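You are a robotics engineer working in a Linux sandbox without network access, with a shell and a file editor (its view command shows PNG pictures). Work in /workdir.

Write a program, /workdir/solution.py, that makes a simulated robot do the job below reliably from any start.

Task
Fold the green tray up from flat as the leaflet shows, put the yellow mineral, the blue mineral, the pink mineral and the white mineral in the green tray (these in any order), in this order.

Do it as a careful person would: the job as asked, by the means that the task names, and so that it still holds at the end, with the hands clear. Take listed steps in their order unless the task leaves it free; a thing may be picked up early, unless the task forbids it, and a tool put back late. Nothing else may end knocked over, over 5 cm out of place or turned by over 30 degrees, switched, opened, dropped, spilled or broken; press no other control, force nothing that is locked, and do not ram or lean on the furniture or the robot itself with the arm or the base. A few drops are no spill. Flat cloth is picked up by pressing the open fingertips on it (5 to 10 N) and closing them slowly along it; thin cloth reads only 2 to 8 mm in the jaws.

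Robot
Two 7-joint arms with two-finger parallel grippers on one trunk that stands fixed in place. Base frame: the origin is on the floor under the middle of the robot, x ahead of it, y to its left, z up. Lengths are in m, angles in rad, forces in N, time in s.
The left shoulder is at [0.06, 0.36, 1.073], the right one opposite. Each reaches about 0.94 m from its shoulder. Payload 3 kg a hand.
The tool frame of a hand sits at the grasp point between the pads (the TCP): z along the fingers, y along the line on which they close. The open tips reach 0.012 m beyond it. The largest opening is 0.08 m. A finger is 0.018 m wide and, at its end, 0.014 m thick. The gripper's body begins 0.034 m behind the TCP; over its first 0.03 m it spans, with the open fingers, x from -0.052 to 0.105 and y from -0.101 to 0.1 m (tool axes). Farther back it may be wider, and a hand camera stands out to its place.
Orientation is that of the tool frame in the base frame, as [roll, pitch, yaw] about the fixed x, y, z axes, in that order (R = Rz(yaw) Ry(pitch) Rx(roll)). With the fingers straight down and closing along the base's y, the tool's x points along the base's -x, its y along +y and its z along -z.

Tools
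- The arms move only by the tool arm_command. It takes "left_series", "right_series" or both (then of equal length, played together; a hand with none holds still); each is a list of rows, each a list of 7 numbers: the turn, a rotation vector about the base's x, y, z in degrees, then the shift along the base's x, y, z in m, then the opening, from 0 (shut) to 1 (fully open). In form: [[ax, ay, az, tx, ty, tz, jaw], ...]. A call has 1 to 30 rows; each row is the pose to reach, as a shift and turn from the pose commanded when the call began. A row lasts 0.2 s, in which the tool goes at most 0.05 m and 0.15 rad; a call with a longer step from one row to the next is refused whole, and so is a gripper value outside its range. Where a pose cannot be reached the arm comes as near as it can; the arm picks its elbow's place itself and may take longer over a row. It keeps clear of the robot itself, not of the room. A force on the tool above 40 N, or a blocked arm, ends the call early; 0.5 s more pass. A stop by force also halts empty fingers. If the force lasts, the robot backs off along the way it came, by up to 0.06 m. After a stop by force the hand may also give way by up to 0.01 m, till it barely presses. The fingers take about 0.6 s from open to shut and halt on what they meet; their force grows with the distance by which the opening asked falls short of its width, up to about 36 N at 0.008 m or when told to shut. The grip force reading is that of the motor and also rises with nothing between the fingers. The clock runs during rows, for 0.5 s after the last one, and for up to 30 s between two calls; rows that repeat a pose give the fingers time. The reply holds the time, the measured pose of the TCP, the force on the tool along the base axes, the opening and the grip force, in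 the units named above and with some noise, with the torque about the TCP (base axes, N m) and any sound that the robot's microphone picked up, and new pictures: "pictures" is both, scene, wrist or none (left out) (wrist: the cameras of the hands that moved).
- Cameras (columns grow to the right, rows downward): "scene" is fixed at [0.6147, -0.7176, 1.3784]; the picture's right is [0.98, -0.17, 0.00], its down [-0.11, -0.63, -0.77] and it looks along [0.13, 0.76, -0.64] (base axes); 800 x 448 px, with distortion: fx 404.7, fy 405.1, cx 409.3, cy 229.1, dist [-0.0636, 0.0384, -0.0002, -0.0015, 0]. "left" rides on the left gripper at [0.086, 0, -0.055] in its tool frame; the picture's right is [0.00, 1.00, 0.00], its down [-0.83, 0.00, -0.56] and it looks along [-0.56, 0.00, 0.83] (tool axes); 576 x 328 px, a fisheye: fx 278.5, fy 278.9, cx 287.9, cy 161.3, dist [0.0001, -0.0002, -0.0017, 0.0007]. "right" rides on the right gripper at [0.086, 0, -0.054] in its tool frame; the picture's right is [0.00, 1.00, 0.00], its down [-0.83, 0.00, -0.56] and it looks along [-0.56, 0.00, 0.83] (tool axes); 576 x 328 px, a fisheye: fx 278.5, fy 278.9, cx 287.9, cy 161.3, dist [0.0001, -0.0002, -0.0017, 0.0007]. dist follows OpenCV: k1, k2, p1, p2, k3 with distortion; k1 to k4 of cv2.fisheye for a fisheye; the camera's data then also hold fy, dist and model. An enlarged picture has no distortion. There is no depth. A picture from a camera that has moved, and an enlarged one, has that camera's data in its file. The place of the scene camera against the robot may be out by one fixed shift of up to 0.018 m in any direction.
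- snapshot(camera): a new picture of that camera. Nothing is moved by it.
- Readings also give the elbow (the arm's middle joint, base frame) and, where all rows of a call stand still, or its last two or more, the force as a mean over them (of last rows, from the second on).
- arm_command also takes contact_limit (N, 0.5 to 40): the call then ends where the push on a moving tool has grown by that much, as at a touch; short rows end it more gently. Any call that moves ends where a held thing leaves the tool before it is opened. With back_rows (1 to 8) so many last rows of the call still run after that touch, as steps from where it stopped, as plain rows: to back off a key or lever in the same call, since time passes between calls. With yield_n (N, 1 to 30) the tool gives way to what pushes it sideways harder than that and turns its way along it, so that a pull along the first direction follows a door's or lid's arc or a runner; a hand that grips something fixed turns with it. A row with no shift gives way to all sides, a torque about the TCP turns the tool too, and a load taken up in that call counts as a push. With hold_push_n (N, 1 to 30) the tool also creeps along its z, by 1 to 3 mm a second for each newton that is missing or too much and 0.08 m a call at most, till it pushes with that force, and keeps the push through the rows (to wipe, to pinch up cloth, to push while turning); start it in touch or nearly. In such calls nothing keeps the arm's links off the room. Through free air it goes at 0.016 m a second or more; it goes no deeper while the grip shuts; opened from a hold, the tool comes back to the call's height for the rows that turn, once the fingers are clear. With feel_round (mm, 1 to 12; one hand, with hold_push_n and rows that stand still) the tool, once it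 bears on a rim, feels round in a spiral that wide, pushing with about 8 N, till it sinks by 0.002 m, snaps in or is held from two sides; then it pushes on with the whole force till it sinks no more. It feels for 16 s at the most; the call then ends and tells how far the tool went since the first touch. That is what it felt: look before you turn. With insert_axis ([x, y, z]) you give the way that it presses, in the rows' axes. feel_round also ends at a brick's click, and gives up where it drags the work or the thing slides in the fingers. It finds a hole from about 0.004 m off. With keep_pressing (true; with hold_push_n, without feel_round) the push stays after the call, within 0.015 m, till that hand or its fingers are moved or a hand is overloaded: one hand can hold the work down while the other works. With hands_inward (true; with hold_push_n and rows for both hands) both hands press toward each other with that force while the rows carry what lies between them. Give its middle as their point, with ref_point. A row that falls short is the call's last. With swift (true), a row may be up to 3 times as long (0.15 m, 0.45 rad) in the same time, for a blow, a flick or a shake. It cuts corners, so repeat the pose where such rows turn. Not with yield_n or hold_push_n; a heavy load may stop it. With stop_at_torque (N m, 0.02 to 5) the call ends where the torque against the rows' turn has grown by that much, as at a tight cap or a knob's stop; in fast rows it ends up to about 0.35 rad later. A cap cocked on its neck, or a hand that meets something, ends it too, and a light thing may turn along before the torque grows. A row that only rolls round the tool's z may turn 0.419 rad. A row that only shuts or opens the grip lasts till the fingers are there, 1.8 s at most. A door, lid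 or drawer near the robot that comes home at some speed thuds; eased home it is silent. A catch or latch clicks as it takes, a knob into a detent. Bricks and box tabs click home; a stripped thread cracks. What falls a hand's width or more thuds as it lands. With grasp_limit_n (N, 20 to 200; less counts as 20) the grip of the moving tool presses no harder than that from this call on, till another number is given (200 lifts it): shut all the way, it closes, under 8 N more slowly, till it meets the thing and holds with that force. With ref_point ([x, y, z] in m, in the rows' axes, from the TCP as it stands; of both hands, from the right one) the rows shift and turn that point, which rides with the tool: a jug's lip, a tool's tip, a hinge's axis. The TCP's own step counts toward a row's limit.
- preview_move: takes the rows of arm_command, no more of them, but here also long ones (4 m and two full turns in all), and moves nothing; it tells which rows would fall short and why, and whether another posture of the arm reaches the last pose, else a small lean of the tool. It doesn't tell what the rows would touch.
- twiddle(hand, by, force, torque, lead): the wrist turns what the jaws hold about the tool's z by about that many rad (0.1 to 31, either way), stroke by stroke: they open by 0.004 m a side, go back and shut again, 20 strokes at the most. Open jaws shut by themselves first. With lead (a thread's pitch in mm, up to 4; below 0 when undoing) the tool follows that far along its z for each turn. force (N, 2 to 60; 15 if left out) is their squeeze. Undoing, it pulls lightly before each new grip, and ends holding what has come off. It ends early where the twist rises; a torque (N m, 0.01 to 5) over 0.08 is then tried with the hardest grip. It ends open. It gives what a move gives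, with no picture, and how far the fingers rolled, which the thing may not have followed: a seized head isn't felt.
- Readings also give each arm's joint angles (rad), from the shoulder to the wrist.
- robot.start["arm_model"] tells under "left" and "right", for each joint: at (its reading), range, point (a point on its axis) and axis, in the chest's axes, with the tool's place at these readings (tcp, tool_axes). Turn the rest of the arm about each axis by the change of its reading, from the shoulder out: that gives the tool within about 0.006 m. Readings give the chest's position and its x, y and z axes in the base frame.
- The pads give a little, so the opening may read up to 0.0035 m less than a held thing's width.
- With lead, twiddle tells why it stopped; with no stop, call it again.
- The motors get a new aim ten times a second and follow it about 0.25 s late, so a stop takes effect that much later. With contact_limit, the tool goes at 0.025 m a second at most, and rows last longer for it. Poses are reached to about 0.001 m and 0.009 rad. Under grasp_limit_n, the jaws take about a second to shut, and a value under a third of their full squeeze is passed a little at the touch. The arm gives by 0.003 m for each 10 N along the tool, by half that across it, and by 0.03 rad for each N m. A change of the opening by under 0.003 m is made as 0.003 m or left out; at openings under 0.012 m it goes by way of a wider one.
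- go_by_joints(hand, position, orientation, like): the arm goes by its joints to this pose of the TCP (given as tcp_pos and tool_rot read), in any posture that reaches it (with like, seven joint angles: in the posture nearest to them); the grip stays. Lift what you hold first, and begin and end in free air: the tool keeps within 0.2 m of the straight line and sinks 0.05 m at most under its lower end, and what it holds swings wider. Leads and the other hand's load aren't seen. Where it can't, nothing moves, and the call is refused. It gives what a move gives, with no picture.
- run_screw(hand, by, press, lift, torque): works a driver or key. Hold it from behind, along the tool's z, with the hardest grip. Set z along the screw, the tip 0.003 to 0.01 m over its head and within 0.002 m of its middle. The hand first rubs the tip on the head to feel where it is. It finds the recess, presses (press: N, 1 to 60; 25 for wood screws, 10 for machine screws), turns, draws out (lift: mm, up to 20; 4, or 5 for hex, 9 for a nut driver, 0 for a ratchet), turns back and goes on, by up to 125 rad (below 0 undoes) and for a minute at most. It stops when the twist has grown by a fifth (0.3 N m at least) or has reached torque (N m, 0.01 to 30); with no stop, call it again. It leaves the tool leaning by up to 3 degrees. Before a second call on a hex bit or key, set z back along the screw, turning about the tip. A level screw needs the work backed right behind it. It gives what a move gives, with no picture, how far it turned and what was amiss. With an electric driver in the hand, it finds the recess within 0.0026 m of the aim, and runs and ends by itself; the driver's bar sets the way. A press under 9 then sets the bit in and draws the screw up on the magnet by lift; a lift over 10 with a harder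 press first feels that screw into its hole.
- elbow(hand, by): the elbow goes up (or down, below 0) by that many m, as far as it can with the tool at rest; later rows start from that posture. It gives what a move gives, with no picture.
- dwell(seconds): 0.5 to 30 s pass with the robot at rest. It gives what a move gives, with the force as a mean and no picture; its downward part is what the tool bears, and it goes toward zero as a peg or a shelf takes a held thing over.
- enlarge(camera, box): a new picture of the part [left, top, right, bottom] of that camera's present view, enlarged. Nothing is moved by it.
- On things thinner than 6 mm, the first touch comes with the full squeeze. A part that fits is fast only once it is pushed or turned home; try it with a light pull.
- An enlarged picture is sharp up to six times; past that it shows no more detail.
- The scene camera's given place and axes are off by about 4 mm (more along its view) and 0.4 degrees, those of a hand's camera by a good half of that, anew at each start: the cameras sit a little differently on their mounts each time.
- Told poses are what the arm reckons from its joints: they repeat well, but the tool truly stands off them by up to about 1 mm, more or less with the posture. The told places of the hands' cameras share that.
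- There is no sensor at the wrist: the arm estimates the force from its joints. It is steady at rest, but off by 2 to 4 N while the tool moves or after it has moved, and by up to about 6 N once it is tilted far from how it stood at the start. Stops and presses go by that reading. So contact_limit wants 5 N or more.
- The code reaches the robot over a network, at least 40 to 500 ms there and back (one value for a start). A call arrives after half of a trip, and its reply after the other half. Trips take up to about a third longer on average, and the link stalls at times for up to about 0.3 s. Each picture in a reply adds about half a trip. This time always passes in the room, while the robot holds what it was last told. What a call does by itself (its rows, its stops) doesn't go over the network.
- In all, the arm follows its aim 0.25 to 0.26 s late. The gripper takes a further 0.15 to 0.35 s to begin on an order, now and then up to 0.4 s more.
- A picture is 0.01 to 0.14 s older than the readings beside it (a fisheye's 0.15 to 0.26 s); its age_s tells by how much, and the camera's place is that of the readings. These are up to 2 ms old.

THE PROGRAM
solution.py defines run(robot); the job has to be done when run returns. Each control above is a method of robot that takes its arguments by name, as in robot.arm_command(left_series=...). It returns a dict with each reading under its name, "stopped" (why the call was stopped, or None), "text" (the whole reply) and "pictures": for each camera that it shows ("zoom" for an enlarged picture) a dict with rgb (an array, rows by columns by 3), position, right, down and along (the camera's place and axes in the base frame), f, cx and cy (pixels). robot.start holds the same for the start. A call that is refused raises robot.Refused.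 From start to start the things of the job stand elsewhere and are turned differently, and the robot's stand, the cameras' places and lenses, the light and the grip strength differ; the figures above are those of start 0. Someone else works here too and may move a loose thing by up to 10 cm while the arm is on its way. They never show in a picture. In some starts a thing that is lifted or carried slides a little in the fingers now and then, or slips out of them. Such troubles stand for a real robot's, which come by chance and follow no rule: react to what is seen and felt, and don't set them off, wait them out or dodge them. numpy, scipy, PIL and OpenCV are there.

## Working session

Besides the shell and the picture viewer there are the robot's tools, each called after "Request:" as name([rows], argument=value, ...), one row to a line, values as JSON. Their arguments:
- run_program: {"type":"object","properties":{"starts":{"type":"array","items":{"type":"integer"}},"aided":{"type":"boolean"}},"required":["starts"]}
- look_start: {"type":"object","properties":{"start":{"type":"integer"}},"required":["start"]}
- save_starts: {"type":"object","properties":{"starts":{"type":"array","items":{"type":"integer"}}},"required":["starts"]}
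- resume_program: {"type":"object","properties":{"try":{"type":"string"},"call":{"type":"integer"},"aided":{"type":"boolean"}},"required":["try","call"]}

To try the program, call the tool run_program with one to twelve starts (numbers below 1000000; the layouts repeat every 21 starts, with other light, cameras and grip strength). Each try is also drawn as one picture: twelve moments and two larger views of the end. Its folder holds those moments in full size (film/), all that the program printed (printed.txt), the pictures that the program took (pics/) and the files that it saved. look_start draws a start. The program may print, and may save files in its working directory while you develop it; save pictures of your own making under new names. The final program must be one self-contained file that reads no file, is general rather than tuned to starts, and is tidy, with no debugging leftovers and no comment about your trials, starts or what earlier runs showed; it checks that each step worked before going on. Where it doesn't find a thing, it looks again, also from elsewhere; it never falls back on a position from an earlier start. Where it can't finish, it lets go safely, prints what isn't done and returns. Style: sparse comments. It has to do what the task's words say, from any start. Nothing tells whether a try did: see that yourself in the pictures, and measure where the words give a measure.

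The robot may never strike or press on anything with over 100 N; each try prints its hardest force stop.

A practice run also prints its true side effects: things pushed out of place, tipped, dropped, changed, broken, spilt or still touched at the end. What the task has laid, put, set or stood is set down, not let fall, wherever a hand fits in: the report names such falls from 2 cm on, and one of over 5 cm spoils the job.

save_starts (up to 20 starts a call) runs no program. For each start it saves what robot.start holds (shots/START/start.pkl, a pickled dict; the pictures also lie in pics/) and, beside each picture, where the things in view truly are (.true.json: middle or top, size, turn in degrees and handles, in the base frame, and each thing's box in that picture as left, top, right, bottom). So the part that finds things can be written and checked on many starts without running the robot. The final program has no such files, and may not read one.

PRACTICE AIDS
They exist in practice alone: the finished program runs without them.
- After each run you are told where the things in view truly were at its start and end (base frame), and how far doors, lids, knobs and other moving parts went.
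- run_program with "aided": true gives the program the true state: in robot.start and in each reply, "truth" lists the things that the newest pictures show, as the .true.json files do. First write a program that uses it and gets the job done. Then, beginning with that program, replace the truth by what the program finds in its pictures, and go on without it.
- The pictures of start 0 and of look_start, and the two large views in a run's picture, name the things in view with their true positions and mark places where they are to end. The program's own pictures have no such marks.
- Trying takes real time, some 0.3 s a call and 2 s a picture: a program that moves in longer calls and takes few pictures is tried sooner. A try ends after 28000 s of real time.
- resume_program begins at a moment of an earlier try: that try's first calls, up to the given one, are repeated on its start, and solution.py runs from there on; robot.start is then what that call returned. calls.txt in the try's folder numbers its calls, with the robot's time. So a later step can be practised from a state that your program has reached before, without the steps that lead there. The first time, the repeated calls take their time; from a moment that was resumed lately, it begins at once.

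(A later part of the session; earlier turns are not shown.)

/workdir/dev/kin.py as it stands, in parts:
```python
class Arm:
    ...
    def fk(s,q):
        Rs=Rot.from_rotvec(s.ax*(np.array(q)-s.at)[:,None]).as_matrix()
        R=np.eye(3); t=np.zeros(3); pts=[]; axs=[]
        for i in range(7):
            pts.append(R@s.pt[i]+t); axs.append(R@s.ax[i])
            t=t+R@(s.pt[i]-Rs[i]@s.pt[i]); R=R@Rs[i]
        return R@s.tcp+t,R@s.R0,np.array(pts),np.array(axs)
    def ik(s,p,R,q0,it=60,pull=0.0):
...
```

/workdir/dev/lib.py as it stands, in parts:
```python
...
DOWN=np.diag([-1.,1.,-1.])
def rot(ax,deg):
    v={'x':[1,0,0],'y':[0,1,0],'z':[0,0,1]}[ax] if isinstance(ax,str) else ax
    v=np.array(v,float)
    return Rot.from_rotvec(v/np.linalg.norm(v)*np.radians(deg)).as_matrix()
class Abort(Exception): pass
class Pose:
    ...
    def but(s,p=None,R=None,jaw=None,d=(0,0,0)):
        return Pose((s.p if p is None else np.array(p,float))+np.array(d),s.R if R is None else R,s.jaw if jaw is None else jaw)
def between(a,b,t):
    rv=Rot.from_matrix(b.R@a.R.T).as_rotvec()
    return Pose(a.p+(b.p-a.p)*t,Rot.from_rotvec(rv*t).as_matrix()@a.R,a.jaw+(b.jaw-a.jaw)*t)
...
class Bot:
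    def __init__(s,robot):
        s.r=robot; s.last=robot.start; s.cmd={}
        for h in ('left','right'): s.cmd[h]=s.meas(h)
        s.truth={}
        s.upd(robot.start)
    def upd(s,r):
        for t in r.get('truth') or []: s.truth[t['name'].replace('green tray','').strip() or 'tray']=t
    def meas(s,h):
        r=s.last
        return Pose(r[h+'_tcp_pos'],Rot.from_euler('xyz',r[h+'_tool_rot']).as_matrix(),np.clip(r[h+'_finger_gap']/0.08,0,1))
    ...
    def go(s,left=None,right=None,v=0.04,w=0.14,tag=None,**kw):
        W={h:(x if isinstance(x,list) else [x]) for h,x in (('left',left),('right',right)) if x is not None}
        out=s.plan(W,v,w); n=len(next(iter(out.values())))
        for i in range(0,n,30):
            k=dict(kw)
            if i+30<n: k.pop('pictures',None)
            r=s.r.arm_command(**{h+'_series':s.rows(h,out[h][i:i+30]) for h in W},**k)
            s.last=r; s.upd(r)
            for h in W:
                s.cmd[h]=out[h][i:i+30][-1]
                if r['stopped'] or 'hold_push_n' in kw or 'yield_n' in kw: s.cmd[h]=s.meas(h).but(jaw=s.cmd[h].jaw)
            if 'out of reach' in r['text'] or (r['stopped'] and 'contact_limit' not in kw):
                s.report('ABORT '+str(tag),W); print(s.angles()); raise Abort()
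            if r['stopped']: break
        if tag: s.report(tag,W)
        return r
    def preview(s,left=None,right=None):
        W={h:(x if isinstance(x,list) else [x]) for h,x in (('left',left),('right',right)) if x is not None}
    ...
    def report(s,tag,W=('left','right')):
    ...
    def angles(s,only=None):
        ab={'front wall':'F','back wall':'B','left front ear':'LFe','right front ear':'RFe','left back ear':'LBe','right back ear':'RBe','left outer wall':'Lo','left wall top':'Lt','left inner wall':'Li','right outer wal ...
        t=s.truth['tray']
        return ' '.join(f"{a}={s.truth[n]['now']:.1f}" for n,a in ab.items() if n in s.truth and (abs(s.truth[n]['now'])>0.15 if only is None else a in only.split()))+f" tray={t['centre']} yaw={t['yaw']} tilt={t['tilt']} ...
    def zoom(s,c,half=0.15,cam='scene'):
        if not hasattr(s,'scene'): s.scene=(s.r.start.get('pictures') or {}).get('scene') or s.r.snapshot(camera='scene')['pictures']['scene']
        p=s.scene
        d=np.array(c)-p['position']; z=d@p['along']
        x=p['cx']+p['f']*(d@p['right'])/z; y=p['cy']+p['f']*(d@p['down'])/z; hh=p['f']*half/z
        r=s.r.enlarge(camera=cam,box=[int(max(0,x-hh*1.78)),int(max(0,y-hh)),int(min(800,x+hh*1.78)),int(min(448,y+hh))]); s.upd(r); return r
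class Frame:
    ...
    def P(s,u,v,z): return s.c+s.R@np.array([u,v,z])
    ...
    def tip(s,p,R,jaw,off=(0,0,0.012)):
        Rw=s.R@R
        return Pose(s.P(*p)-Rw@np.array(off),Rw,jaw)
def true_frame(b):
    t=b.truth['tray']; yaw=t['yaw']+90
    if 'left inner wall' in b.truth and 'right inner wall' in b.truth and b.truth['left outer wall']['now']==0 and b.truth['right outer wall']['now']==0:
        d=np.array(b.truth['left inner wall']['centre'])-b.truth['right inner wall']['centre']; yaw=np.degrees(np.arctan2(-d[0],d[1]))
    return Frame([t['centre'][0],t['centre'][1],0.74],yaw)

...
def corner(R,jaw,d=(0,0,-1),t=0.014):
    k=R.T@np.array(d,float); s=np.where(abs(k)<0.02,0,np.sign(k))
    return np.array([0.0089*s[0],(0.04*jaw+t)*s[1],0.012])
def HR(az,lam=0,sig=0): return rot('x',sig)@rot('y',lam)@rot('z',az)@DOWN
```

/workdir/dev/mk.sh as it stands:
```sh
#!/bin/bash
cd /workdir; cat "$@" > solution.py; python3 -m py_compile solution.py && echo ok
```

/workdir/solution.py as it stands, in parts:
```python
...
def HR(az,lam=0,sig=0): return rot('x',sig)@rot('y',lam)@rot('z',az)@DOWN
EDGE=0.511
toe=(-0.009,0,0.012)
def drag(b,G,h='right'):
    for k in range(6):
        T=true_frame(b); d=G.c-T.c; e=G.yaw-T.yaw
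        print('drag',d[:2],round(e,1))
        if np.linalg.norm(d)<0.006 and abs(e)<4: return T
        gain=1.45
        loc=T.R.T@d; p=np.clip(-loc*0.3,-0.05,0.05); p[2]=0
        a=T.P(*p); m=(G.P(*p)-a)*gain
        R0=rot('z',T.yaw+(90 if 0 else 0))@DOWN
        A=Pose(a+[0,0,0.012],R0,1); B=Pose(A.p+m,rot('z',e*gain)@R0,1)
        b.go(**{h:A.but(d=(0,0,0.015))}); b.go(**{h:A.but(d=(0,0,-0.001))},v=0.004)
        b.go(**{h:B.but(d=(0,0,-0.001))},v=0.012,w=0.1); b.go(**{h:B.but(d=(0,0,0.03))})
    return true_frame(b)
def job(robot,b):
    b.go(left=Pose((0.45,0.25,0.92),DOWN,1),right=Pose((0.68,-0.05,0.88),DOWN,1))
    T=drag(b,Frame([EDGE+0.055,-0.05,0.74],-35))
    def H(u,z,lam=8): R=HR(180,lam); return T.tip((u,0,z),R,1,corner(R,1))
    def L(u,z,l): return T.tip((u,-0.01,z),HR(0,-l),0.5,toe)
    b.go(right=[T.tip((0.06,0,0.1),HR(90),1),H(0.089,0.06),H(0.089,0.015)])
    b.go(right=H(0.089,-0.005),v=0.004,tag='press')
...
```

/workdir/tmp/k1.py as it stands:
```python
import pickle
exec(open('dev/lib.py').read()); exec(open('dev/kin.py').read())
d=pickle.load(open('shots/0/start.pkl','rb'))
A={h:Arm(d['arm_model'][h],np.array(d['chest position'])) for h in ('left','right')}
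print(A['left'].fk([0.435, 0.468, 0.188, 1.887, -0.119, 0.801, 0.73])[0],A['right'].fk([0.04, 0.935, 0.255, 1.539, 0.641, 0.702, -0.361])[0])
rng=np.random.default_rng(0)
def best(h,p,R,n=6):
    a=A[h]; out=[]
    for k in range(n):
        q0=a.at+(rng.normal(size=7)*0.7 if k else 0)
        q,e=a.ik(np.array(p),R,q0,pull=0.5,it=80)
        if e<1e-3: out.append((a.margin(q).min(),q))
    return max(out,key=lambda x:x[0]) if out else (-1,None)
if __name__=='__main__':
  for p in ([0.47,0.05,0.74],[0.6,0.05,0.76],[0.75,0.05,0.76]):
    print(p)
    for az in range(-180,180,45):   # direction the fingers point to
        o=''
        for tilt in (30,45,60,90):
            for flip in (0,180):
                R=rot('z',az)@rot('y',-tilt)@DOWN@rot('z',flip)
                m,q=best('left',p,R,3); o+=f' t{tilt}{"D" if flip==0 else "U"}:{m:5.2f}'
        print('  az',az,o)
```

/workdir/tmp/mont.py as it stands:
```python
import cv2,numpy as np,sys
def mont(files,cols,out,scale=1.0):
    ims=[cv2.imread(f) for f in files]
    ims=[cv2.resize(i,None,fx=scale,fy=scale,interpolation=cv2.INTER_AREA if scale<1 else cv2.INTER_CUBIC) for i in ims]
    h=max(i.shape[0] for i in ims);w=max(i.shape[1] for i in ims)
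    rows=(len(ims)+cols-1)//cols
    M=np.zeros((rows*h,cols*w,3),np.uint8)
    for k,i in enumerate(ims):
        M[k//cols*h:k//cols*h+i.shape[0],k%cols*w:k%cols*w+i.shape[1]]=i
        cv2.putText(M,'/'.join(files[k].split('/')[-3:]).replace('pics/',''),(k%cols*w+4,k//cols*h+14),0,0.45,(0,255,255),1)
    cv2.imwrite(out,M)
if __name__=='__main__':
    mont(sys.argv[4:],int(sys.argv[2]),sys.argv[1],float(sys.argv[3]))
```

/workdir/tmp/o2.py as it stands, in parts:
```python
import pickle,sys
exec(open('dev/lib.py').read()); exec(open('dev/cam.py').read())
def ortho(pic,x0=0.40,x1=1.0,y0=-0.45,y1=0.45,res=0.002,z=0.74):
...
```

```bash
cd /workdir; cat > tmp/k2.py <<'E'
exec(open('tmp/k1.py').read().split("print(A['left']")[0])
for h in A:
    print(h,A[h].lim.T,A[h].at); print(A[h].pt); print(A[h].ax)
E
python3 tmp/k2.py; python3 - <<'E'
import pickle,glob
for s in range(0,20,2):
    d=pickle.load(open(f'/workdir/shots/{s}/start.pkl','rb')); print(s,d['chest position'],d['left_tcp_pos'],d['right_tcp_pos'],d['arm_model']['left']['point'][0],d['left_joint angles'])
E
```

```text
left [[-2.8623 -1.7279 -2.8623  0.1047 -2.8623 -0.576  -3.6477]
 [ 2.8623  1.7279  2.8623  3.0369  2.8623  3.1241  2.0769]] [ 0.2084  0.1     0.121   2.1393 -0.0152  0.9055  0.3377]
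[[0.0599 0.3599 1.0729]
 [0.0599 0.3599 1.0729]
 [0.0907 0.3534 1.3873]
 [0.1684 0.3268 1.3792]
 [0.5015 0.211  1.2062]
 [0.5015 0.211  1.2062]
 [0.5843 0.1819 1.099 ]]
[[ 0.      0.     -1.    ]
 [ 0.2068  0.9784  0.    ]
 [-0.0976  0.0206 -0.995 ]
 [ 0.3227  0.9464 -0.012 ]
 [-0.7409  0.2605  0.6191]
 [ 0.3316  0.9434 -0.0002]
 [ 0.0021 -0.0005  1.    ]]
right [[-2.8623 -1.7279 -2.8623  0.1047 -2.8623 -0.576  -3.6477]
 [ 2.8623  1.7279  2.8623  3.0369  2.8623  3.1241  2.0769]] [ 0.163  -0.2735  0.159   2.5009  0.0541  0.9112  0.2829]
[[ 0.0599 -0.3601  1.0729]
 [ 0.0599 -0.3601  1.0729]
 [-0.0243 -0.374   1.3772]
 [ 0.051  -0.3483  1.3992]
 [ 0.3896 -0.2452  1.2291]
 [ 0.3896 -0.2452  1.2291]
 [ 0.4742 -0.2206  1.1221]]
[[ 0.      0.      1.    ]
 [-0.1624  0.9867  0.    ]
 [-0.2665 -0.0439  0.9628]
 [-0.3107  0.9495 -0.0428]
 [ 0.759   0.2208 -0.6125]
 [-0.2794  0.9602 -0.0001]
 [ 0.0004  0.0001 -1.    ]]
0 [-0.0001, -0.0001, 1.0729] [0.5842, 0.1821, 0.9992] [0.4743, -0.2205, 1.0223] [0.06, 0.36, 0.0] [0.208, 0.099, 0.12, 2.14, -0.016, 0.906, 0.337]
2 [0.0, -0.0001, 1.0729] [0.6008, 0.1848, 1.0562] [0.5023, -0.2577, 0.9936] [0.06, 0.36, 0.0] [0.209, 0.077, 0.106, 2.014, -0.009, 1.052, 0.321]
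4 [0.0, 0.0001, 1.0732] [0.5559, 0.201, 1.038] [0.6383, -0.2789, 1.0316] [0.06, 0.36, 0.0] [0.197, -0.044, 0.112, 2.21, 0.005, 0.976, 0.305]
6 [0.0, 0.0001, 1.0733] [0.3737, 0.6389, 1.0041] [0.5564, -0.2349, 0.9839] [0.06, 0.36, 0.0] [-0.742, -0.295, 0.014, 2.578, 0.005, 0.86, -0.731]
8 [0.0001, -0.0, 1.0731] [0.5188, 0.1069, 1.0403] [0.5291, -0.3187, 1.0685] [0.06, 0.36, 0.0] [0.374, -0.037, 0.131, 2.196, 0.005, 0.983, 0.499]
10 [0.0001, 0.0, 1.0731] [0.5766, 0.1582, 0.9882] [0.5202, -0.3076, 0.9754] [0.06, 0.36, 0.0] [0.312, 0.117, 0.061, 2.149, -0.009, 0.876, 0.379]
12 [0.0001, -0.0001, 1.0729] [0.552, 0.2326, 0.9758] [0.6384, -0.2844, 0.9812] [0.06, 0.36, 0.0] [0.147, 0.009, 0.106, 2.323, -0.002, 0.81, 0.255]
14 [0.0, -0.0, 1.0731] [0.6248, 0.2701, 0.9918] [0.5553, -0.2402, 1.0243] [0.06, 0.36, 0.0] [0.099, 0.159, 0.059, 2.08, -0.012, 0.902, 0.166]
16 [0.0001, -0.0001, 1.0731] [0.6671, 0.2065, 1.0587] [0.5235, -0.2166, 1.0353] [0.06, 0.36, 0.0] [0.166, 0.246, 0.089, 1.778, -0.024, 1.119, 0.262]
18 [0.0002, 0.0, 1.0729] [0.5052, 0.2464, 0.9825] [0.6354, -0.2286, 1.0735] [0.06, 0.36, 0.0] [0.161, -0.14, 0.089, 2.48, 0.017, 0.801, 0.237]
```

```bash
cd /workdir; cat > tmp/k3.py <<'E'
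exec(open('tmp/k1.py').read().split("print(A['left']")[0])
toe=(-0.009,0,0.012)
def sol(h,P):
    a=A[h]; q=a.at.copy(); s=Pose(*a.fk(q)[:2],0)
    for t in np.linspace(0,1,8)[1:]:
        m=between(s,P,t); q,e=a.ik(m.p,m.R,q)
    return q,e
if __name__=='__main__':
  for yc in (-0.05,-0.12):
   for psi in (0,-27,-40):
    T=Frame([0.566,yc,0.74],psi); o=f'{yc} {psi}'
    for lam in (20,25,30,35):
        for sig in (0,-15):
            q,e=sol('left',T.tip((-0.125,0,-0.03),HR(0,-lam,sig),0,toe)); o+=f' | {lam},{sig}: q6={q[5]:.2f} q4={q[3]:.2f}'
    print(o)
E
python3 tmp/k3.py
```

```text
-0.05 0 | 20,0: q6=0.08 q4=2.17 | 20,-15: q6=-0.35 q4=2.32 | 25,0: q6=0.05 q4=2.15 | 25,-15: q6=-0.42 q4=2.32 | 30,0: q6=-0.06 q4=2.18 | 30,-15: q6=-0.47 q4=2.33 | 35,0: q6=-0.14 q4=2.21 | 35,-15: q6=-0.50 q4=2.33
-0.05 -27 | 20,0: q6=-0.29 q4=2.37 | 20,-15: q6=-0.38 q4=2.41 | 25,0: q6=-0.44 q4=2.39 | 25,-15: q6=-0.52 q4=2.43 | 30,0: q6=-0.57 q4=2.41 | 30,-15: q6=-0.58 q4=2.44 | 35,0: q6=-0.58 q4=2.43 | 35,-15: q6=-0.58 q4=2.45
-0.05 -40 | 20,0: q6=-0.32 q4=2.40 | 20,-15: q6=-0.25 q4=2.40 | 25,0: q6=-0.47 q4=2.42 | 25,-15: q6=-0.40 q4=2.42 | 30,0: q6=-0.58 q4=2.44 | 30,-15: q6=-0.53 q4=2.43 | 35,0: q6=-0.58 q4=2.45 | 35,-15: q6=-0.58 q4=2.44
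-0.12 0 | 20,0: q6=0.24 q4=1.99 | 20,-15: q6=-0.21 q4=2.13 | 25,0: q6=0.22 q4=1.98 | 25,-15: q6=-0.27 q4=2.14 | 30,0: q6=0.22 q4=1.97 | 30,-15: q6=-0.31 q4=2.14 | 35,0: q6=0.11 q4=2.00 | 35,-15: q6=-0.33 q4=2.13
-0.12 -27 | 20,0: q6=-0.14 q4=2.19 | 20,-15: q6=-0.30 q4=2.27 | 25,0: q6=-0.29 q4=2.21 | 25,-15: q6=-0.43 q4=2.28 | 30,0: q6=-0.43 q4=2.23 | 30,-15: q6=-0.56 q4=2.29 | 35,0: q6=-0.54 q4=2.25 | 35,-15: q6=-0.58 q4=2.29
-0.12 -40 | 20,0: q6=-0.21 q4=2.25 | 20,-15: q6=-0.21 q4=2.27 | 25,0: q6=-0.36 q4=2.27 | 25,-15: q6=-0.35 q4=2.29 | 30,0: q6=-0.51 q4=2.29 | 30,-15: q6=-0.48 q4=2.30 | 35,0: q6=-0.58 q4=2.30 | 35,-15: q6=-0.58 q4=2.31
```

```bash
cd /workdir; python3 - <<'E'
s=open('dev/lib.py').read()
a=s.index("    if 'left inner wall' in b.truth and"); e=s.index("    return Frame([t['centre'][0]")
s=s[:a]+s[e:]
s=s.replace("        for t in r.get('truth') or []: s.truth","        if r.get('truth'): s.truth={k:v for k,v in s.truth.items() if 'now' not in v}\n        for t in r.get('truth') or []: s.truth")
s+='''
EDGE=0.511
toe=(-0.009,0,0.012)
def flap(th,lam,s,L=0.048):
    A=np.radians(th); l=np.radians(lam); d=np.array([-np.cos(A),np.sin(A)]); n=np.array([np.sin(A),np.cos(A)])
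    E=np.array([0,0.0015])+L*d-0.0015*n
    return E+s*np.array([np.sin(l),-np.cos(l)]) if th<90-lam else E-s*d
def drag(b,G,h='right'):
    for k in range(6):
        T=true_frame(b); d=G.c-T.c; e=G.yaw-T.yaw
        print('drag',d[:2],round(e,1))
        if np.linalg.norm(d)<0.006 and abs(e)<4: return T
        gain=1.3
        loc=T.R.T@d; p=np.clip(-loc*0.3,-0.05,0.05); p[2]=0
        a=T.P(*p); m=(G.P(*p)-a)*gain
        R0=rot('z',T.yaw)@DOWN
        A=Pose(a+[0,0,0.012],R0,1); B=Pose(A.p+m,rot('z',e*gain)@R0,1)
        b.go(**{h:A.but(d=(0,0,0.015))}); b.go(**{h:A.but(d=(0,0,-0.001))},v=0.004)
        b.go(**{h:B.but(d=(0,0,-0.001))},v=0.012,w=0.1); b.go(**{h:B.but(d=(0,0,0.03))})
    return true_frame(b)
'''
open('dev/lib.py','w').write(s)
E
cat > dev/e1.py <<'E'
def job(robot,b):
    b.go(left=Pose((0.45,0.25,0.92),DOWN,1),right=Pose((0.68,-0.05,0.88),DOWN,1))
    T=drag(b,Frame([EDGE+0.055,-0.06,0.74],-35))
    def H(u,z,lam=8): R=HR(180,lam); return T.tip((u,0,z),R,1,corner(R,1))
    def L(u,z,l): return T.tip((u,-0.01,z),HR(0,-l),0.5,toe)
    b.go(right=[T.tip((0.06,0,0.1),HR(90),1),H(0.089,0.06),H(0.089,0.015)])
    b.go(right=H(0.089,-0.005),v=0.004,tag='press')
    def arc(th,u0=-0.0615,Lf=0.048,lam=None):
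        lam=np.interp(th,[0,60,100],[25,25,12]) if lam is None else lam
        u,z=flap(th,lam,np.interp(th,[0,50],[0.026,0.010]),Lf); return L(u0+u,z,lam)
    out=T.R@np.array([-0.03,0,0])
    b.go(left=[L(-0.15,0.1,25),L(-0.14,0.02,25)])
    b.go(left=[arc(0).but(d=out),arc(0)],v=0.01,tag='under')
    def big(th): return arc(th,0.0615,0.171)
    b.go(left=[big(t) for t in range(0,61,5)]+[big(60)]*2,v=0.012,tag='tilt'); print(b.angles())
    b.go(left=[big(t) for t in range(55,-1,-5)]+[arc(0).but(d=out)],v=0.02); print(b.angles())
    b.go(right=[H(0.089,0.02),H(0.089,0.04,0)],v=0.01); print(b.angles())
    T=true_frame(b)
    b.go(right=[H(0.0,0.04,0),H(0.0,0.015,0)]); b.go(right=H(0.0,-0.005,0),v=0.004,tag='press'); print(b.angles())
    b.go(left=[arc(t) for t in range(0,71,5)]+[arc(70)]*2,v=0.006,tag='70'); print(b.angles())
    b.go(left=[arc(t) for t in (60,50,40,25)],v=0.01); print(b.angles())
    b.go(right=[H(0,0.015,0),H(0.05,0.015,10)]); b.go(right=H(0.05,-0.005,10),v=0.004,tag='press')
    cur=25
    for top in (90,110,130,150,165,178):
        b.go(left=[arc(t) for t in range(cur+5,top,5)]+[arc(top)]*3,v=0.008,tag=str(top)); on=b.angles()
        cur=int(0.55*(top-8))-15
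        b.go(left=[arc(t) for t in range(top-10,cur,-10)]+[arc(cur)]*2,v=0.01)
        print(on,'->',b.angles('F')[:7])
    b.go(left=L(-0.15,0.1,15)); b.zoom(T.P(-0.06,0,0.02),0.12); print(b.angles())
E
sh dev/mk.sh dev/lib.py dev/e1.py
```

```text
ok
```

Request:
run_program(starts=[16], aided=true)

```text
start 16: the program ran to its end; ended at 7 s after 4 calls; force stops 0; side effects: none; picture: runs/021_start16/film.png
truly, at the start (base frame, m): green tray middle [0.737, -0.031, 0.741], turned -95.0 degrees; yellow mineral middle [0.653, 0.224, 0.758], turned -118.0 degrees; green tray inside top [0.741, -0.031, 0.743], turned -95.0 degrees; blue mineral middle [0.816, 0.25, 0.759], turned -109.0 degrees; pink mineral middle [0.602, -0.316, 0.759], turned -114.0 degrees; white mineral middle [0.791, -0.348, 0.759], turned -101.0 degrees; green tray right front ear middle [0.642, -0.14, 0.741], turned to 0.0 degrees (shut 90.0, open 0.0); green tray left inner wall middle [0.752, 0.141, 0.741], turned to 0.0 degrees (shut 90.0, open 0.0); green tray left front ear middle [0.663, 0.093, 0.741], turned to 0.0 degrees (shut 90.0, open 0.0); green tray left wall top middle [0.749, 0.114, 0.741], turned to 0.0 degrees (shut 90.0, open 0.0); green tray left outer wall middle [0.747, 0.086, 0.741], turned to 0.0 degrees (shut 90.0, open 0.0); green tray right inner wall middle [0.722, -0.202, 0.741], turned to 0.0 degrees (shut 90.0, open 0.0); green tray right wall top middle [0.724, -0.175, 0.741], turned to 0.0 degrees (shut 90.0, open 0.0); green tray right outer wall middle [0.726, -0.148, 0.741], turned to 0.0 degrees (shut 90.0, open 0.0); green tray front wall middle [0.651, -0.023, 0.741], turned to 0.0 degrees (shut 90.0, open 0.0);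 green tray left back ear middle [0.831, 0.079, 0.741], turned to 0.0 degrees (shut 90.0, open 0.0)
truly, at the end (base frame, m): green tray middle [0.737, -0.031, 0.741], turned -95.0 degrees; yellow mineral middle [0.653, 0.224, 0.758], turned -118.0 degrees; green tray inside top [0.741, -0.031, 0.743], turned -95.0 degrees; blue mineral middle [0.816, 0.25, 0.759], turned -109.0 degrees; pink mineral middle [0.602, -0.316, 0.759], turned -114.0 degrees; white mineral middle [0.791, -0.348, 0.759], turned -101.0 degrees; green tray back wall middle [0.822, -0.038, 0.741], turned to -0.0 degrees (shut 90.0, open 0.0); green tray left back ear middle [0.831, 0.079, 0.741], turned to 0.0 degrees (shut 90.0, open 0.0); green tray left outer wall middle [0.747, 0.086, 0.741], turned to 0.0 degrees (shut 90.0, open 0.0); green tray right back ear middle [0.81, -0.154, 0.741], turned to 0.0 degrees (shut 90.0, open 0.0); green tray front wall middle [0.651, -0.023, 0.741], turned to 0.0 degrees (shut 90.0, open 0.0); green tray right outer wall middle [0.726, -0.148, 0.741], turned to 0.0 degrees (shut 90.0, open 0.0); green tray left wall top middle [0.749, 0.114, 0.741], turned to 0.0 degrees (shut 90.0, open 0.0); green tray right wall top middle [0.724, -0.175, 0.741], turned to 0.0 degrees (shut 90.0, open 0.0); green tray left inner wall middle [0.752, 0.141, 0.741], turned to 0.0 degrees (shut 90.0, open 0.0); green tray left front ear middle [0.663, 0.093, 0.741], turned to 0.0 degrees (shut 90.0, open 0.0)
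truly, parts that move: green tray right front ear turns from 90 (shut) to 0 (open) degrees: 0 at the start, 0 to 0 on the way, 0 at the end; green tray left inner wall turns from 90 (shut) to 0 (open) degrees: 0 at the start, 0 to 0 on the way, 0 at the end; green tray left front ear turns from 90 (shut) to 0 (open) degrees: 0 at the start, 0 to 0 on the way, 0 at the end; green tray left wall top turns from 90 (shut) to 0 (open) degrees: 0 at the start, 0 to 0 on the way, 0 at the end; green tray left outer wall turns from 90 (shut) to 0 (open) degrees: 0 at the start, 0 to 0 on the way, 0 at the end; green tray right inner wall turns from 90 (shut) to 0 (open) degrees: 0 at the start, 0 to 0 on the way, 0 at the end; green tray right wall top turns from 90 (shut) to 0 (open) degrees: 0 at the start, 0 to 0 on the way, 0 at the end; green tray right outer wall turns from 90 (shut) to 0 (open) degrees: 0 at the start, 0 to 0 on the way, 0 at the end
drag [-0.171 -0.029] -30.0
[ABORT None] t=6.6 R e=[-2.5 -0.9 15.7] 0.2deg F=[ 1.1  0.8 -0.9] g=0.0801 | right hand out of reach, approached as far as the arm can: row 1 (row 1: the arm is stretched; short by 0.005 m and 0.0 rad)
 tray=[0.737, -0.031, 0.741] yaw=-95.0 tilt=0
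```

```bash
cd /workdir; python3 - <<'E'
s=open('dev/lib.py').read()
s=s.replace("""        a=T.P(*p); m=""","""        while np.hypot(*(T.P(*p)-[0.06,-0.36 if h=='right' else 0.36,0])[:2])>0.76: p[0]-=0.005
        a=T.P(*p); m=""")
open('dev/lib.py','w').write(s)
E
sh dev/mk.sh dev/lib.py dev/e1.py
```

```text
ok
```

Request:
run_program(starts=[16], aided=true)

```text
start 16: the program ran to its end; ended at 10 s after 5 calls; force stops 1, the hardest at 40 N; side effects: sp tray is still touched; sp tray front is still touched; picture: runs/022_start16/film.png
truly, at the start (base frame, m): green tray middle [0.737, -0.031, 0.741], turned -95.0 degrees; yellow mineral middle [0.653, 0.224, 0.758], turned -118.0 degrees; green tray inside top [0.741, -0.031, 0.743], turned -95.0 degrees; blue mineral middle [0.816, 0.25, 0.759], turned -109.0 degrees; pink mineral middle [0.602, -0.316, 0.759], turned -114.0 degrees; white mineral middle [0.791, -0.348, 0.759], turned -101.0 degrees; green tray right front ear middle [0.642, -0.14, 0.741], turned to 0.0 degrees (shut 90.0, open 0.0); green tray left inner wall middle [0.752, 0.141, 0.741], turned to 0.0 degrees (shut 90.0, open 0.0); green tray left front ear middle [0.663, 0.093, 0.741], turned to 0.0 degrees (shut 90.0, open 0.0); green tray left wall top middle [0.749, 0.114, 0.741], turned to 0.0 degrees (shut 90.0, open 0.0); green tray left outer wall middle [0.747, 0.086, 0.741], turned to 0.0 degrees (shut 90.0, open 0.0); green tray right inner wall middle [0.722, -0.202, 0.741], turned to 0.0 degrees (shut 90.0, open 0.0); green tray right wall top middle [0.724, -0.175, 0.741], turned to 0.0 degrees (shut 90.0, open 0.0); green tray right outer wall middle [0.726, -0.148, 0.741], turned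 to 0.0 degrees (shut 90.0, open 0.0); green tray front wall middle [0.651, -0.023, 0.741], turned to 0.0 degrees (shut 90.0, open 0.0); green tray left back ear middle [0.831, 0.079, 0.741], turned to 0.0 degrees (shut 90.0, open 0.0)
truly, at the end (base frame, m): green tray middle [0.645, -0.046, 0.741], turned -108.0 degrees; yellow mineral middle [0.653, 0.224, 0.758], turned -118.0 degrees; green tray inside top [0.649, -0.048, 0.743], turned -108.0 degrees; blue mineral middle [0.816, 0.25, 0.759], turned -109.0 degrees; pink mineral middle [0.602, -0.316, 0.759], turned -114.0 degrees; white mineral middle [0.791, -0.348, 0.759], turned -101.0 degrees; green tray front wall middle [0.564, -0.02, 0.742], turned to 0.1 degrees (shut 90.0, open 0.0); green tray right front ear middle [0.529, -0.132, 0.742], turned to 0.0 degrees (shut 90.0, open 0.0); green tray right outer wall middle [0.609, -0.158, 0.742], turned to 0.0 degrees (shut 90.0, open 0.0); green tray back wall middle [0.727, -0.072, 0.742], turned to 0.0 degrees (shut 90.0, open 0.0); green tray left front ear middle [0.6, 0.091, 0.742], turned to 0.1 degrees (shut 90.0, open 0.0); green tray right wall top middle [0.601, -0.184, 0.742], turned to -0.0 degrees (shut 90.0, open 0.0); green tray left outer wall middle [0.681, 0.066, 0.742], turned to 0.1 degrees (shut 90.0, open 0.0); green tray right inner wall middle [0.593, -0.21, 0.742], turned to -0.0 degrees (shut 90.0, open 0.0); green tray right back ear middle [0.69, -0.183, 0.742], turned to 0.0 degrees (shut 90.0, open 0.0); green tray left wall top middle [0.689, 0.092, 0.742], turned to -0.0 degrees (shut 90.0, open 0.0)
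truly, parts that move: green tray right front ear turns from 90 (shut) to 0 (open) degrees: 0 at the start, 0 to 0 on the way, 0 at the end; green tray left inner wall turns from 90 (shut) to 0 (open) degrees: 0 at the start, 0 to 0 on the way, 0 at the end; green tray left front ear turns from 90 (shut) to 0 (open) degrees: 0 at the start, 0 to 0.1 on the way, 0.1 at the end; green tray left wall top turns from 90 (shut) to 0 (open) degrees: 0 at the start, 0 to 0 on the way, -0 at the end; green tray left outer wall turns from 90 (shut) to 0 (open) degrees: 0 at the start, 0 to 0.1 on the way, 0.1 at the end; green tray right inner wall turns from 90 (shut) to 0 (open) degrees: 0 at the start, 0 to 0 on the way, -0 at the end; green tray right wall top turns from 90 (shut) to 0 (open) degrees: 0 at the start, 0 to 0 on the way, -0 at the end; green tray right outer wall turns from 90 (shut) to 0 (open) degrees: 0 at the start, 0 to 0 on the way, 0 at the end
drag [-0.171 -0.029] -30.0
[ABORT None] t=9.5 R e=[0. 0. 0.] 0.0deg F=[1.4 2.  2. ] g=0.0801 STOP:stopped in row 14 (right hand): the force on the tool passed its limit at 4 | stops so far: 1, the hardest at 40 N
 tray=[0.645, -0.046, 0.741] yaw=-108.0 tilt=0
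```

```bash
cd /workdir; python3 - <<'E'
s=open('dev/lib.py').read()
s=s[:s.index("def drag(")]+'''def drag(b,G,h='right'):
    for k in range(10):
        T=true_frame(b); d=G.c-T.c; e=G.yaw-T.yaw
        print('drag',d[:2],round(e,1),end='; ')
        if np.linalg.norm(d)<0.006 and abs(e)<4: break
        f=min(1,0.06/np.linalg.norm(d)); d=d*f; e=np.clip(e,-20,20)
        G1=Frame(T.c+d,T.yaw+e)
        p=np.clip(-T.R.T@d*0.5,-0.03,0.03); p[2]=0
        while np.hypot(*(T.P(*p)-[0.06,-0.36 if h=='right' else 0.36,0])[:2])>0.76: p[0]-=0.005
        a=T.P(*p); m=(G1.P(*p)-a)*1.55
        R0=rot('z',T.yaw)@DOWN
        A=Pose(a+[0,0,0.012],R0,0.7); B=Pose(A.p+m,rot('z',e*1.7)@R0,0.7)
        b.go(**{h:A.but(d=(0,0,0.012))}); b.go(**{h:A.but(d=(0,0,-0.001))},v=0.005)
        b.go(**{h:[B.but(d=(0,0,-0.001)),B.but(d=(0,0,0.02))]},v=0.012,w=0.1)
    print()
    return true_frame(b)
'''
open('dev/lib.py','w').write(s)
E
sh dev/mk.sh dev/lib.py dev/e1.py
```

```text
ok
```

Request:
run_program(starts=[16], aided=true)

```text
start 16: the program ran to its end; ended at 38 s after 16 calls; force stops 0; side effects: sp tray front is still touched; sp tray back is still touched; picture: runs/023_start16/film.png
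truly, at the start (base frame, m): green tray middle [0.737, -0.031, 0.741], turned -95.0 degrees; yellow mineral middle [0.653, 0.224, 0.758], turned -118.0 degrees; green tray inside top [0.741, -0.031, 0.743], turned -95.0 degrees; blue mineral middle [0.816, 0.25, 0.759], turned -109.0 degrees; pink mineral middle [0.602, -0.316, 0.759], turned -114.0 degrees; white mineral middle [0.791, -0.348, 0.759], turned -101.0 degrees; green tray right front ear middle [0.642, -0.14, 0.741], turned to 0.0 degrees (shut 90.0, open 0.0); green tray left inner wall middle [0.752, 0.141, 0.741], turned to 0.0 degrees (shut 90.0, open 0.0); green tray left front ear middle [0.663, 0.093, 0.741], turned to 0.0 degrees (shut 90.0, open 0.0); green tray left wall top middle [0.749, 0.114, 0.741], turned to 0.0 degrees (shut 90.0, open 0.0); green tray left outer wall middle [0.747, 0.086, 0.741], turned to 0.0 degrees (shut 90.0, open 0.0); green tray right inner wall middle [0.722, -0.202, 0.741], turned to 0.0 degrees (shut 90.0, open 0.0); green tray right wall top middle [0.724, -0.175, 0.741], turned to 0.0 degrees (shut 90.0, open 0.0); green tray right outer wall middle [0.726, -0.148, 0.741], turned to 0.0 degrees (shut 90.0, open 0.0); green tray front wall middle [0.651, -0.023, 0.741], turned to 0.0 degrees (shut 90.0, open 0.0); green tray left back ear middle [0.831, 0.079, 0.741], turned to 0.0 degrees (shut 90.0, open 0.0)
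truly, at the end (base frame, m): green tray middle [0.583, -0.072, 0.789], turned -124.0 degrees; yellow mineral middle [0.653, 0.224, 0.758], turned -118.0 degrees; green tray inside top [0.586, -0.074, 0.787], turned -124.0 degrees; blue mineral middle [0.816, 0.25, 0.759], turned -109.0 degrees; pink mineral middle [0.602, -0.316, 0.759], turned -114.0 degrees; white mineral middle [0.791, -0.348, 0.759], turned -101.0 degrees; green tray back wall middle [0.635, -0.108, 0.742], turned to 49.6 degrees (shut 90.0, open 0.0); green tray front wall middle [0.538, -0.042, 0.856], turned to 3.7 degrees (shut 90.0, open 0.0); green tray right front ear middle [0.473, -0.139, 0.855], turned to 0.0 degrees (shut 90.0, open 0.0); green tray left back ear middle [0.7, -0.011, 0.742], turned to 0.1 degrees (shut 90.0, open 0.0); green tray right back ear middle [0.568, -0.204, 0.742], turned to 0.1 degrees (shut 90.0, open 0.0); green tray left front ear middle [0.605, 0.054, 0.855], turned to 0.0 degrees (shut 90.0, open 0.0); green tray left outer wall middle [0.649, 0.025, 0.789], turned to 0.3 degrees (shut 90.0, open 0.0); green tray right outer wall middle [0.516, -0.169, 0.789], turned to 0.4 degrees (shut 90.0, open 0.0); green tray left wall top middle [0.665, 0.047, 0.789], turned to -0.0 degrees (shut 90.0, open 0.0); green tray right wall top middle [0.501, -0.192, 0.789], turned to 0.0 degrees (shut 90.0, open 0.0)
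truly, parts that move: green tray right front ear turns from 90 (shut) to 0 (open) degrees: 0 at the start, 0 to 0 on the way, 0 at the end; green tray left inner wall turns from 90 (shut) to 0 (open) degrees: 0 at the start, 0 to 0 on the way, -0 at the end; green tray left front ear turns from 90 (shut) to 0 (open) degrees: 0 at the start, 0 to 0 on the way, 0 at the end; green tray left wall top turns from 90 (shut) to 0 (open) degrees: 0 at the start, 0 to 0 on the way, -0 at the end; green tray left outer wall turns from 90 (shut) to 0 (open) degrees: 0 at the start, 0 to 0.3 on the way, 0.3 at the end; green tray right inner wall turns from 90 (shut) to 0 (open) degrees: 0 at the start, 0 to 0 on the way, 0 at the end; green tray right wall top turns from 90 (shut) to 0 (open) degrees: 0 at the start, 0 to 0 on the way, 0 at the end; green tray right outer wall turns from 90 (shut) to 0 (open) degrees: 0 at the start, 0 to 0.4 on the way, 0.4 at the end
drag [-0.171 -0.029] -30.0; drag [-0.094 -0.022] -15.0; drag [-0.014 -0.005] -3.0; drag [0.003 0.   ] -1.0; 
[press] t=26.3 R e=[1.  0.7 8.1] 0.1deg F=[-7.8 -0.7 19.8] g=0.0801
[under] t=31.8 L e=[-0.7  0.2  0.2] 0.1deg F=[-3.   3.7  1.2] g=0.0399
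[ABORT tilt] t=37.8 L e=[-17.4  11.7 -14.6] 0.1deg F=[-2.9  0.5 -1.3] g=0.0401 | left hand out of reach, approached as far as the arm can: row 23 (row 23: the arm would meet the other arm; short by 0.01 m and 0.0 rad)
F=3.7 B=49.6 Lo=0.3 Ro=0.4 tray=[0.583, -0.072, 0.789] yaw=-124.0 tilt=50
```

```bash
cd /workdir; python3 - <<'E'
s=open('dev/lib.py').read()
s=s.replace("""            if 'out of reach' in r['text'] or (r['stopped'] and 'contact_limit' not in kw):
                s.report('ABORT '+str(tag),W); print(s.angles()); raise Abort()
""","""            if 'out of reach' in r['text'] or (r['stopped'] and 'contact_limit' not in kw):
                s.report('ABORT '+str(tag),W); print(s.angles())
                if not s.soft or r['stopped']: raise Abort()
                for h in W: s.cmd[h]=s.meas(h).but(jaw=s.cmd[h].jaw)
                return r
""").replace("s.r=robot; s.last","s.soft=False; s.r=robot; s.last")
open('dev/lib.py','w').write(s)
s=open('dev/e1.py').read()
s=s.replace("""    b.go(left=Pose((0.45,0.25,0.92),DOWN,1),right=Pose((0.68,-0.05,0.88),DOWN,1))
    T=drag(b,Frame([EDGE+0.055,-0.06,0.74],-35))
    def H(u,z,lam=8): R=HR(180,lam); return T.tip((u,0,z),R,1,corner(R,1))
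""","""    T=true_frame(b); b.soft=True
    def H(u,z,lam=8): R=HR(180,lam); return T.tip((u,-0.03 if u>0.06 else -0.01,z),R,1,corner(R,1))
""").replace("return arc(th,0.0615,0.171)","return arc(th,0.0615,0.171,np.interp(th,[10,40],[25,38]))")
open('dev/e1.py','w').write(s)
E
sh dev/mk.sh dev/lib.py dev/e1.py; head -12 runs/023_start16/calls.txt
```

```text
ok
1 2.8 s arm_command
2 4.4 s arm_command
3 5.8 s arm_command
4 9.2 s arm_command
5 10.6 s arm_command
6 11.9 s arm_command
7 14.6 s arm_command
8 15.8 s arm_command
9 17.1 s arm_command
10 18.6 s arm_command
11 24.6 s arm_command
12 26.3 s arm_command
```

Request:
resume_program(try="023_start16", call=10, aided=true)

```text
start 16: the program ran to its end; ended at 92 s after 28 calls; force stops 0; side effects: sp tray is still touched; picture: runs/024_start16/film.png
truly, at the start (base frame, m): green tray middle [0.737, -0.031, 0.741], turned -95.0 degrees; yellow mineral middle [0.653, 0.224, 0.758], turned -118.0 degrees; green tray inside top [0.741, -0.031, 0.743], turned -95.0 degrees; blue mineral middle [0.816, 0.25, 0.759], turned -109.0 degrees; pink mineral middle [0.602, -0.316, 0.759], turned -114.0 degrees; white mineral middle [0.791, -0.348, 0.759], turned -101.0 degrees; green tray right front ear middle [0.642, -0.14, 0.741], turned to 0.0 degrees (shut 90.0, open 0.0); green tray left inner wall middle [0.752, 0.141, 0.741], turned to 0.0 degrees (shut 90.0, open 0.0); green tray left front ear middle [0.663, 0.093, 0.741], turned to 0.0 degrees (shut 90.0, open 0.0); green tray left wall top middle [0.749, 0.114, 0.741], turned to 0.0 degrees (shut 90.0, open 0.0); green tray left outer wall middle [0.747, 0.086, 0.741], turned to 0.0 degrees (shut 90.0, open 0.0); green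 tray right inner wall middle [0.722, -0.202, 0.741], turned to 0.0 degrees (shut 90.0, open 0.0); green tray right wall top middle [0.724, -0.175, 0.741], turned to 0.0 degrees (shut 90.0, open 0.0); green tray right outer wall middle [0.726, -0.148, 0.741], turned to 0.0 degrees (shut 90.0, open 0.0); green tray front wall middle [0.651, -0.023, 0.741], turned to 0.0 degrees (shut 90.0, open 0.0); green tray left back ear middle [0.831, 0.079, 0.741], turned to 0.0 degrees (shut 90.0, open 0.0)
truly, at the end (base frame, m): green tray middle [0.568, -0.061, 0.741], turned -124.0 degrees; yellow mineral middle [0.653, 0.224, 0.758], turned -118.0 degrees; green tray inside top [0.572, -0.063, 0.743], turned -124.0 degrees; blue mineral middle [0.816, 0.25, 0.759], turned -109.0 degrees; pink mineral middle [0.602, -0.316, 0.759], turned -114.0 degrees; white mineral middle [0.791, -0.348, 0.759], turned -101.0 degrees; green tray back wall middle [0.638, -0.108, 0.75], turned to 20.4 degrees (shut 90.0, open 0.0); green tray right back ear middle [0.572, -0.204, 0.749], turned to 0.1 degrees (shut 90.0, open 0.0); green tray right outer wall middle [0.503, -0.159, 0.742], turned to 0.8 degrees (shut 90.0, open 0.0); green tray front wall middle [0.507, -0.02, 0.762], turned to 59.2 degrees (shut 90.0, open 0.0); green tray left back ear middle [0.702, -0.01, 0.749], turned to 0.1 degrees (shut 90.0, open 0.0); green tray left outer wall middle [0.634, 0.036, 0.742], turned to 1.0 degrees (shut 90.0, open 0.0); green tray right wall top middle [0.488, -0.181, 0.742], turned to -0.0 degrees (shut 90.0, open 0.0); green tray right front ear middle [0.443, -0.117, 0.761], turned to 0.5 degrees (shut 90.0, open 0.0); green tray left wall top middle [0.649, 0.059, 0.742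], turned to -0.0 degrees (shut 90.0, open 0.0); green tray right inner wall middle [0.473, -0.204, 0.743], turned to -0.0 degrees (shut 90.0, open 0.0)
truly, parts that move: green tray right front ear turns from 90 (shut) to 0 (open) degrees: 0 at the start, 0 to 0.5 on the way, 0.5 at the end; green tray left inner wall turns from 90 (shut) to 0 (open) degrees: 0 at the start, 0 to 0 on the way, 0 at the end; green tray left front ear turns from 90 (shut) to 0 (open) degrees: 0 at the start, 0 to 0.5 on the way, 0.5 at the end; green tray left wall top turns from 90 (shut) to 0 (open) degrees: 0 at the start, 0 to 0 on the way, -0 at the end; green tray left outer wall turns from 90 (shut) to 0 (open) degrees: 0 at the start, 0 to 2.1 on the way, 1 at the end; green tray right inner wall turns from 90 (shut) to 0 (open) degrees: 0 at the start, 0 to 0 on the way, -0 at the end; green tray right wall top turns from 90 (shut) to 0 (open) degrees: 0 at the start, 0 to 0 on the way, -0 at the end; green tray right outer wall turns from 90 (shut) to 0 (open) degrees: 0 at the start, 0 to 2.2 on the way, 0.8 at the end
 far as the arm can: row 1 (row 1: the arm would meet the other arm; short by 0.01 m and 0.017 rad)
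F=74.5 B=20.3 Lo=2.1 Ro=2.2 tray=[0.572, -0.063, 0.753] yaw=-124.0 tilt=11
F=74.5 B=20.3 Lo=2.1 Ro=2.2 tray=[0.572, -0.062, 0.753] yaw=-124.0 tilt=11 -> F=74.5 
[ABORT 150] t=79.7 L e=[-14.3   9.7  19.4] 0.8deg F=[-6.4  1.8  0.6] g=0.0399 | left hand out of reach, approached as far as the arm can: row 16 (row 16: the arm would meet the other arm; short by 0.003 m and 0.0 rad)
F=104.4 B=20.3 LFe=0.5 RFe=0.5 Lo=1.1 Ro=0.8 tray=[0.569, -0.061, 0.741] yaw=-124.0 tilt=0
[ABORT None] t=80.6 L e=[ 29.6 -20.    9.3] 11.2deg F=[-6.4  1.5  0.4] g=0.0399 | left hand out of reach, approached as far as the arm can: row 1 (row 1: the arm would meet the other arm; short by 0.01 m and 0.0 rad)
F=104.4 B=20.3 LFe=0.5 RFe=0.5 Lo=1.1 Ro=0.8 tray=[0.569, -0.061, 0.741] yaw=-124.0 tilt=0
F=104.4 B=20.3 LFe=0.5 RFe=0.5 Lo=1.1 Ro=0.8 tray=[0.569, -0.061, 0.741] yaw=-124.0 tilt=0 -> F=104.4
[ABORT 165] t=84.3 L e=[-19.4  12.6  24.1] 0.2deg F=[-3.5  3.4  0.7] g=0.0399 | left hand out of reach, approached as far as the arm can: row 15 (row 15: the arm would meet the other arm; short by 0.003 m and 0.0 rad)
F=104.2 B=20.3 LFe=0.5 RFe=0.5 Lo=1.0 Ro=0.8 tray=[0.569, -0.061, 0.741] yaw=-124.0 tilt=0
[ABORT None] t=85.2 L e=[ 23.5 -16.2   2.1] 9.5deg F=[-3.5  3.4  0.9] g=0.0399 | left hand out of reach, approached as far as the arm can: row 1 (row 1: the arm would meet the other arm; short by 0.009 m and 0.0 rad)
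F=104.3 B=20.3 LFe=0.5 RFe=0.5 Lo=1.0 Ro=0.8 tray=[0.569, -0.061, 0.741] yaw=-124.0 tilt=0
F=104.2 B=20.3 LFe=0.5 RFe=0.5 Lo=1.0 Ro=0.8 tray=[0.569, -0.061, 0.741] yaw=-124.0 tilt=0 -> F=104.3
[ABORT 178] t=88.6 L e=[-19.8  14.5  32.5] 0.2deg F=[-3.7  1.3  1.3] g=0.0399 | left hand out of reach, approached as far as the arm can: row 13 (row 13: the arm would meet the other arm; short by 0.005 m and 0.0 rad)
F=104.2 B=20.3 LFe=0.5 RFe=0.5 Lo=1.0 Ro=0.8 tray=[0.569, -0.061, 0.741] yaw=-124.0 tilt=0
[ABORT None] t=89.5 L e=[ 20.4 -12.6  -0. ] 7.1deg F=[-3.8  1.3  1.4] g=0.0399 | left hand out of reach, approached as far as the arm can: row 1 (row 1: the arm would meet the other arm; short by 0.009 m and 0.0 rad)
F=104.3 B=20.3 LFe=0.5 RFe=0.5 Lo=1.0 Ro=0.8 tray=[0.569, -0.061, 0.741] yaw=-124.0 tilt=0
F=104.2 B=20.3 LFe=0.5 RFe=0.5 Lo=1.0 Ro=0.8 tray=[0.569, -0.061, 0.741] yaw=-124.0 tilt=0 -> F=104.3
F=59.2 B=20.3 RFe=0.5 Lo=1.0 Ro=0.8 tray=[0.568, -0.061, 0.741] yaw=-124.0 tilt=0
```

```bash
cd /workdir; head -22 runs/024_start16/printed.txt | sed 's/left hand out of reach, approached as far as the arm can//' | cut -c1-170; python3 tmp/mont.py tmp/m1.png 2 1 runs/024_start16/film/09*.png runs/024_start16/pics/*zoom.png
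```

```text
[press] t=26.3 R e=[0.3 0.4 8.1] 0.3deg F=[-6.5 -0.8 17.2] g=0.0801
[under] t=32.1 L e=[-1.2  0.8 -0.2] 0.4deg F=[-1.1  1.5  0.4] g=0.0399
[tilt] t=38.3 L e=[-1.2  0.8  0.1] 0.1deg F=[-1.4  1.6 -1.9] g=0.0399
F=3.8 B=57.9 Ro=0.3 tray=[0.588, -0.076, 0.794] yaw=-124.0 tilt=58
B=14.7 Lo=1.6 Ro=2.0 tray=[0.566, -0.06, 0.757] yaw=-124.0 tilt=15
B=20.3 Lo=0.9 Ro=0.9 tray=[0.563, -0.06, 0.741] yaw=-124.0 tilt=0
[press] t=47.0 R e=[0.2 0.7 8. ] 0.0deg F=[-4.2 -1.9 19. ] g=0.0801
B=20.3 Lo=0.9 Ro=0.9 tray=[0.563, -0.06, 0.741] yaw=-124.0 tilt=0
[70] t=51.9 L e=[-1.8  0.9 -1.1] 0.3deg F=[-3.2  1.3 -3.8] g=0.0399
F=64.8 B=20.3 Lo=0.9 Ro=0.9 tray=[0.565, -0.061, 0.741] yaw=-124.0 tilt=0
F=30.9 B=20.3 Lo=0.9 Ro=0.9 tray=[0.565, -0.061, 0.741] yaw=-124.0 tilt=0
[press] t=57.1 R e=[0.6 0.5 8. ] 0.1deg F=[-5.2 -0.2 16.7] g=0.0801
[90] t=60.8 L e=[-2.   2.   0.4] 0.2deg F=[-5.7  3.  -1.4] g=0.0401
F=71.1 B=20.3 Lo=0.9 Ro=0.9 tray=[0.567, -0.061, 0.747] yaw=-124.0 tilt=5 -> F=35.4 
[110] t=67.8 L e=[-5.   3.7 -1.2] 0.6deg F=[-11.8   7.4  -0.5] g=0.0399
F=72.4 B=20.3 Lo=2.1 Ro=2.1 tray=[0.57, -0.062, 0.753] yaw=-124.0 tilt=11 -> F=38.9 
[ABORT 130] t=74.8 L e=[-12.7   8.2   2.7] 0.8deg F=[-14.9  10.1  -0.7] g=0.0399 | : row 16 (row 16: the arm would meet the other arm; short by 0.004 m and 0.0 rad)
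F=74.5 B=20.3 Lo=2.1 Ro=2.2 tray=[0.572, -0.062, 0.753] yaw=-124.0 tilt=11
[ABORT None] t=75.7 L e=[ 30.4 -20.6   7.5] 13.8deg F=[-15.   10.3  -0.6] g=0.0399 | : row 1 (row 1: the arm would meet the other arm; short by 0.01 m and 0.017 rad)
F=74.5 B=20.3 Lo=2.1 Ro=2.2 tray=[0.572, -0.063, 0.753] yaw=-124.0 tilt=11
F=74.5 B=20.3 Lo=2.1 Ro=2.2 tray=[0.572, -0.062, 0.753] yaw=-124.0 tilt=11 -> F=74.5 
[ABORT 150] t=79.7 L e=[-14.3   9.7  19.4] 0.8deg F=[-6.4  1.8  0.6] g=0.0399 | : row 16 (row 16: the arm would meet the other arm; short by 0.003 m and 0.0 rad)
```

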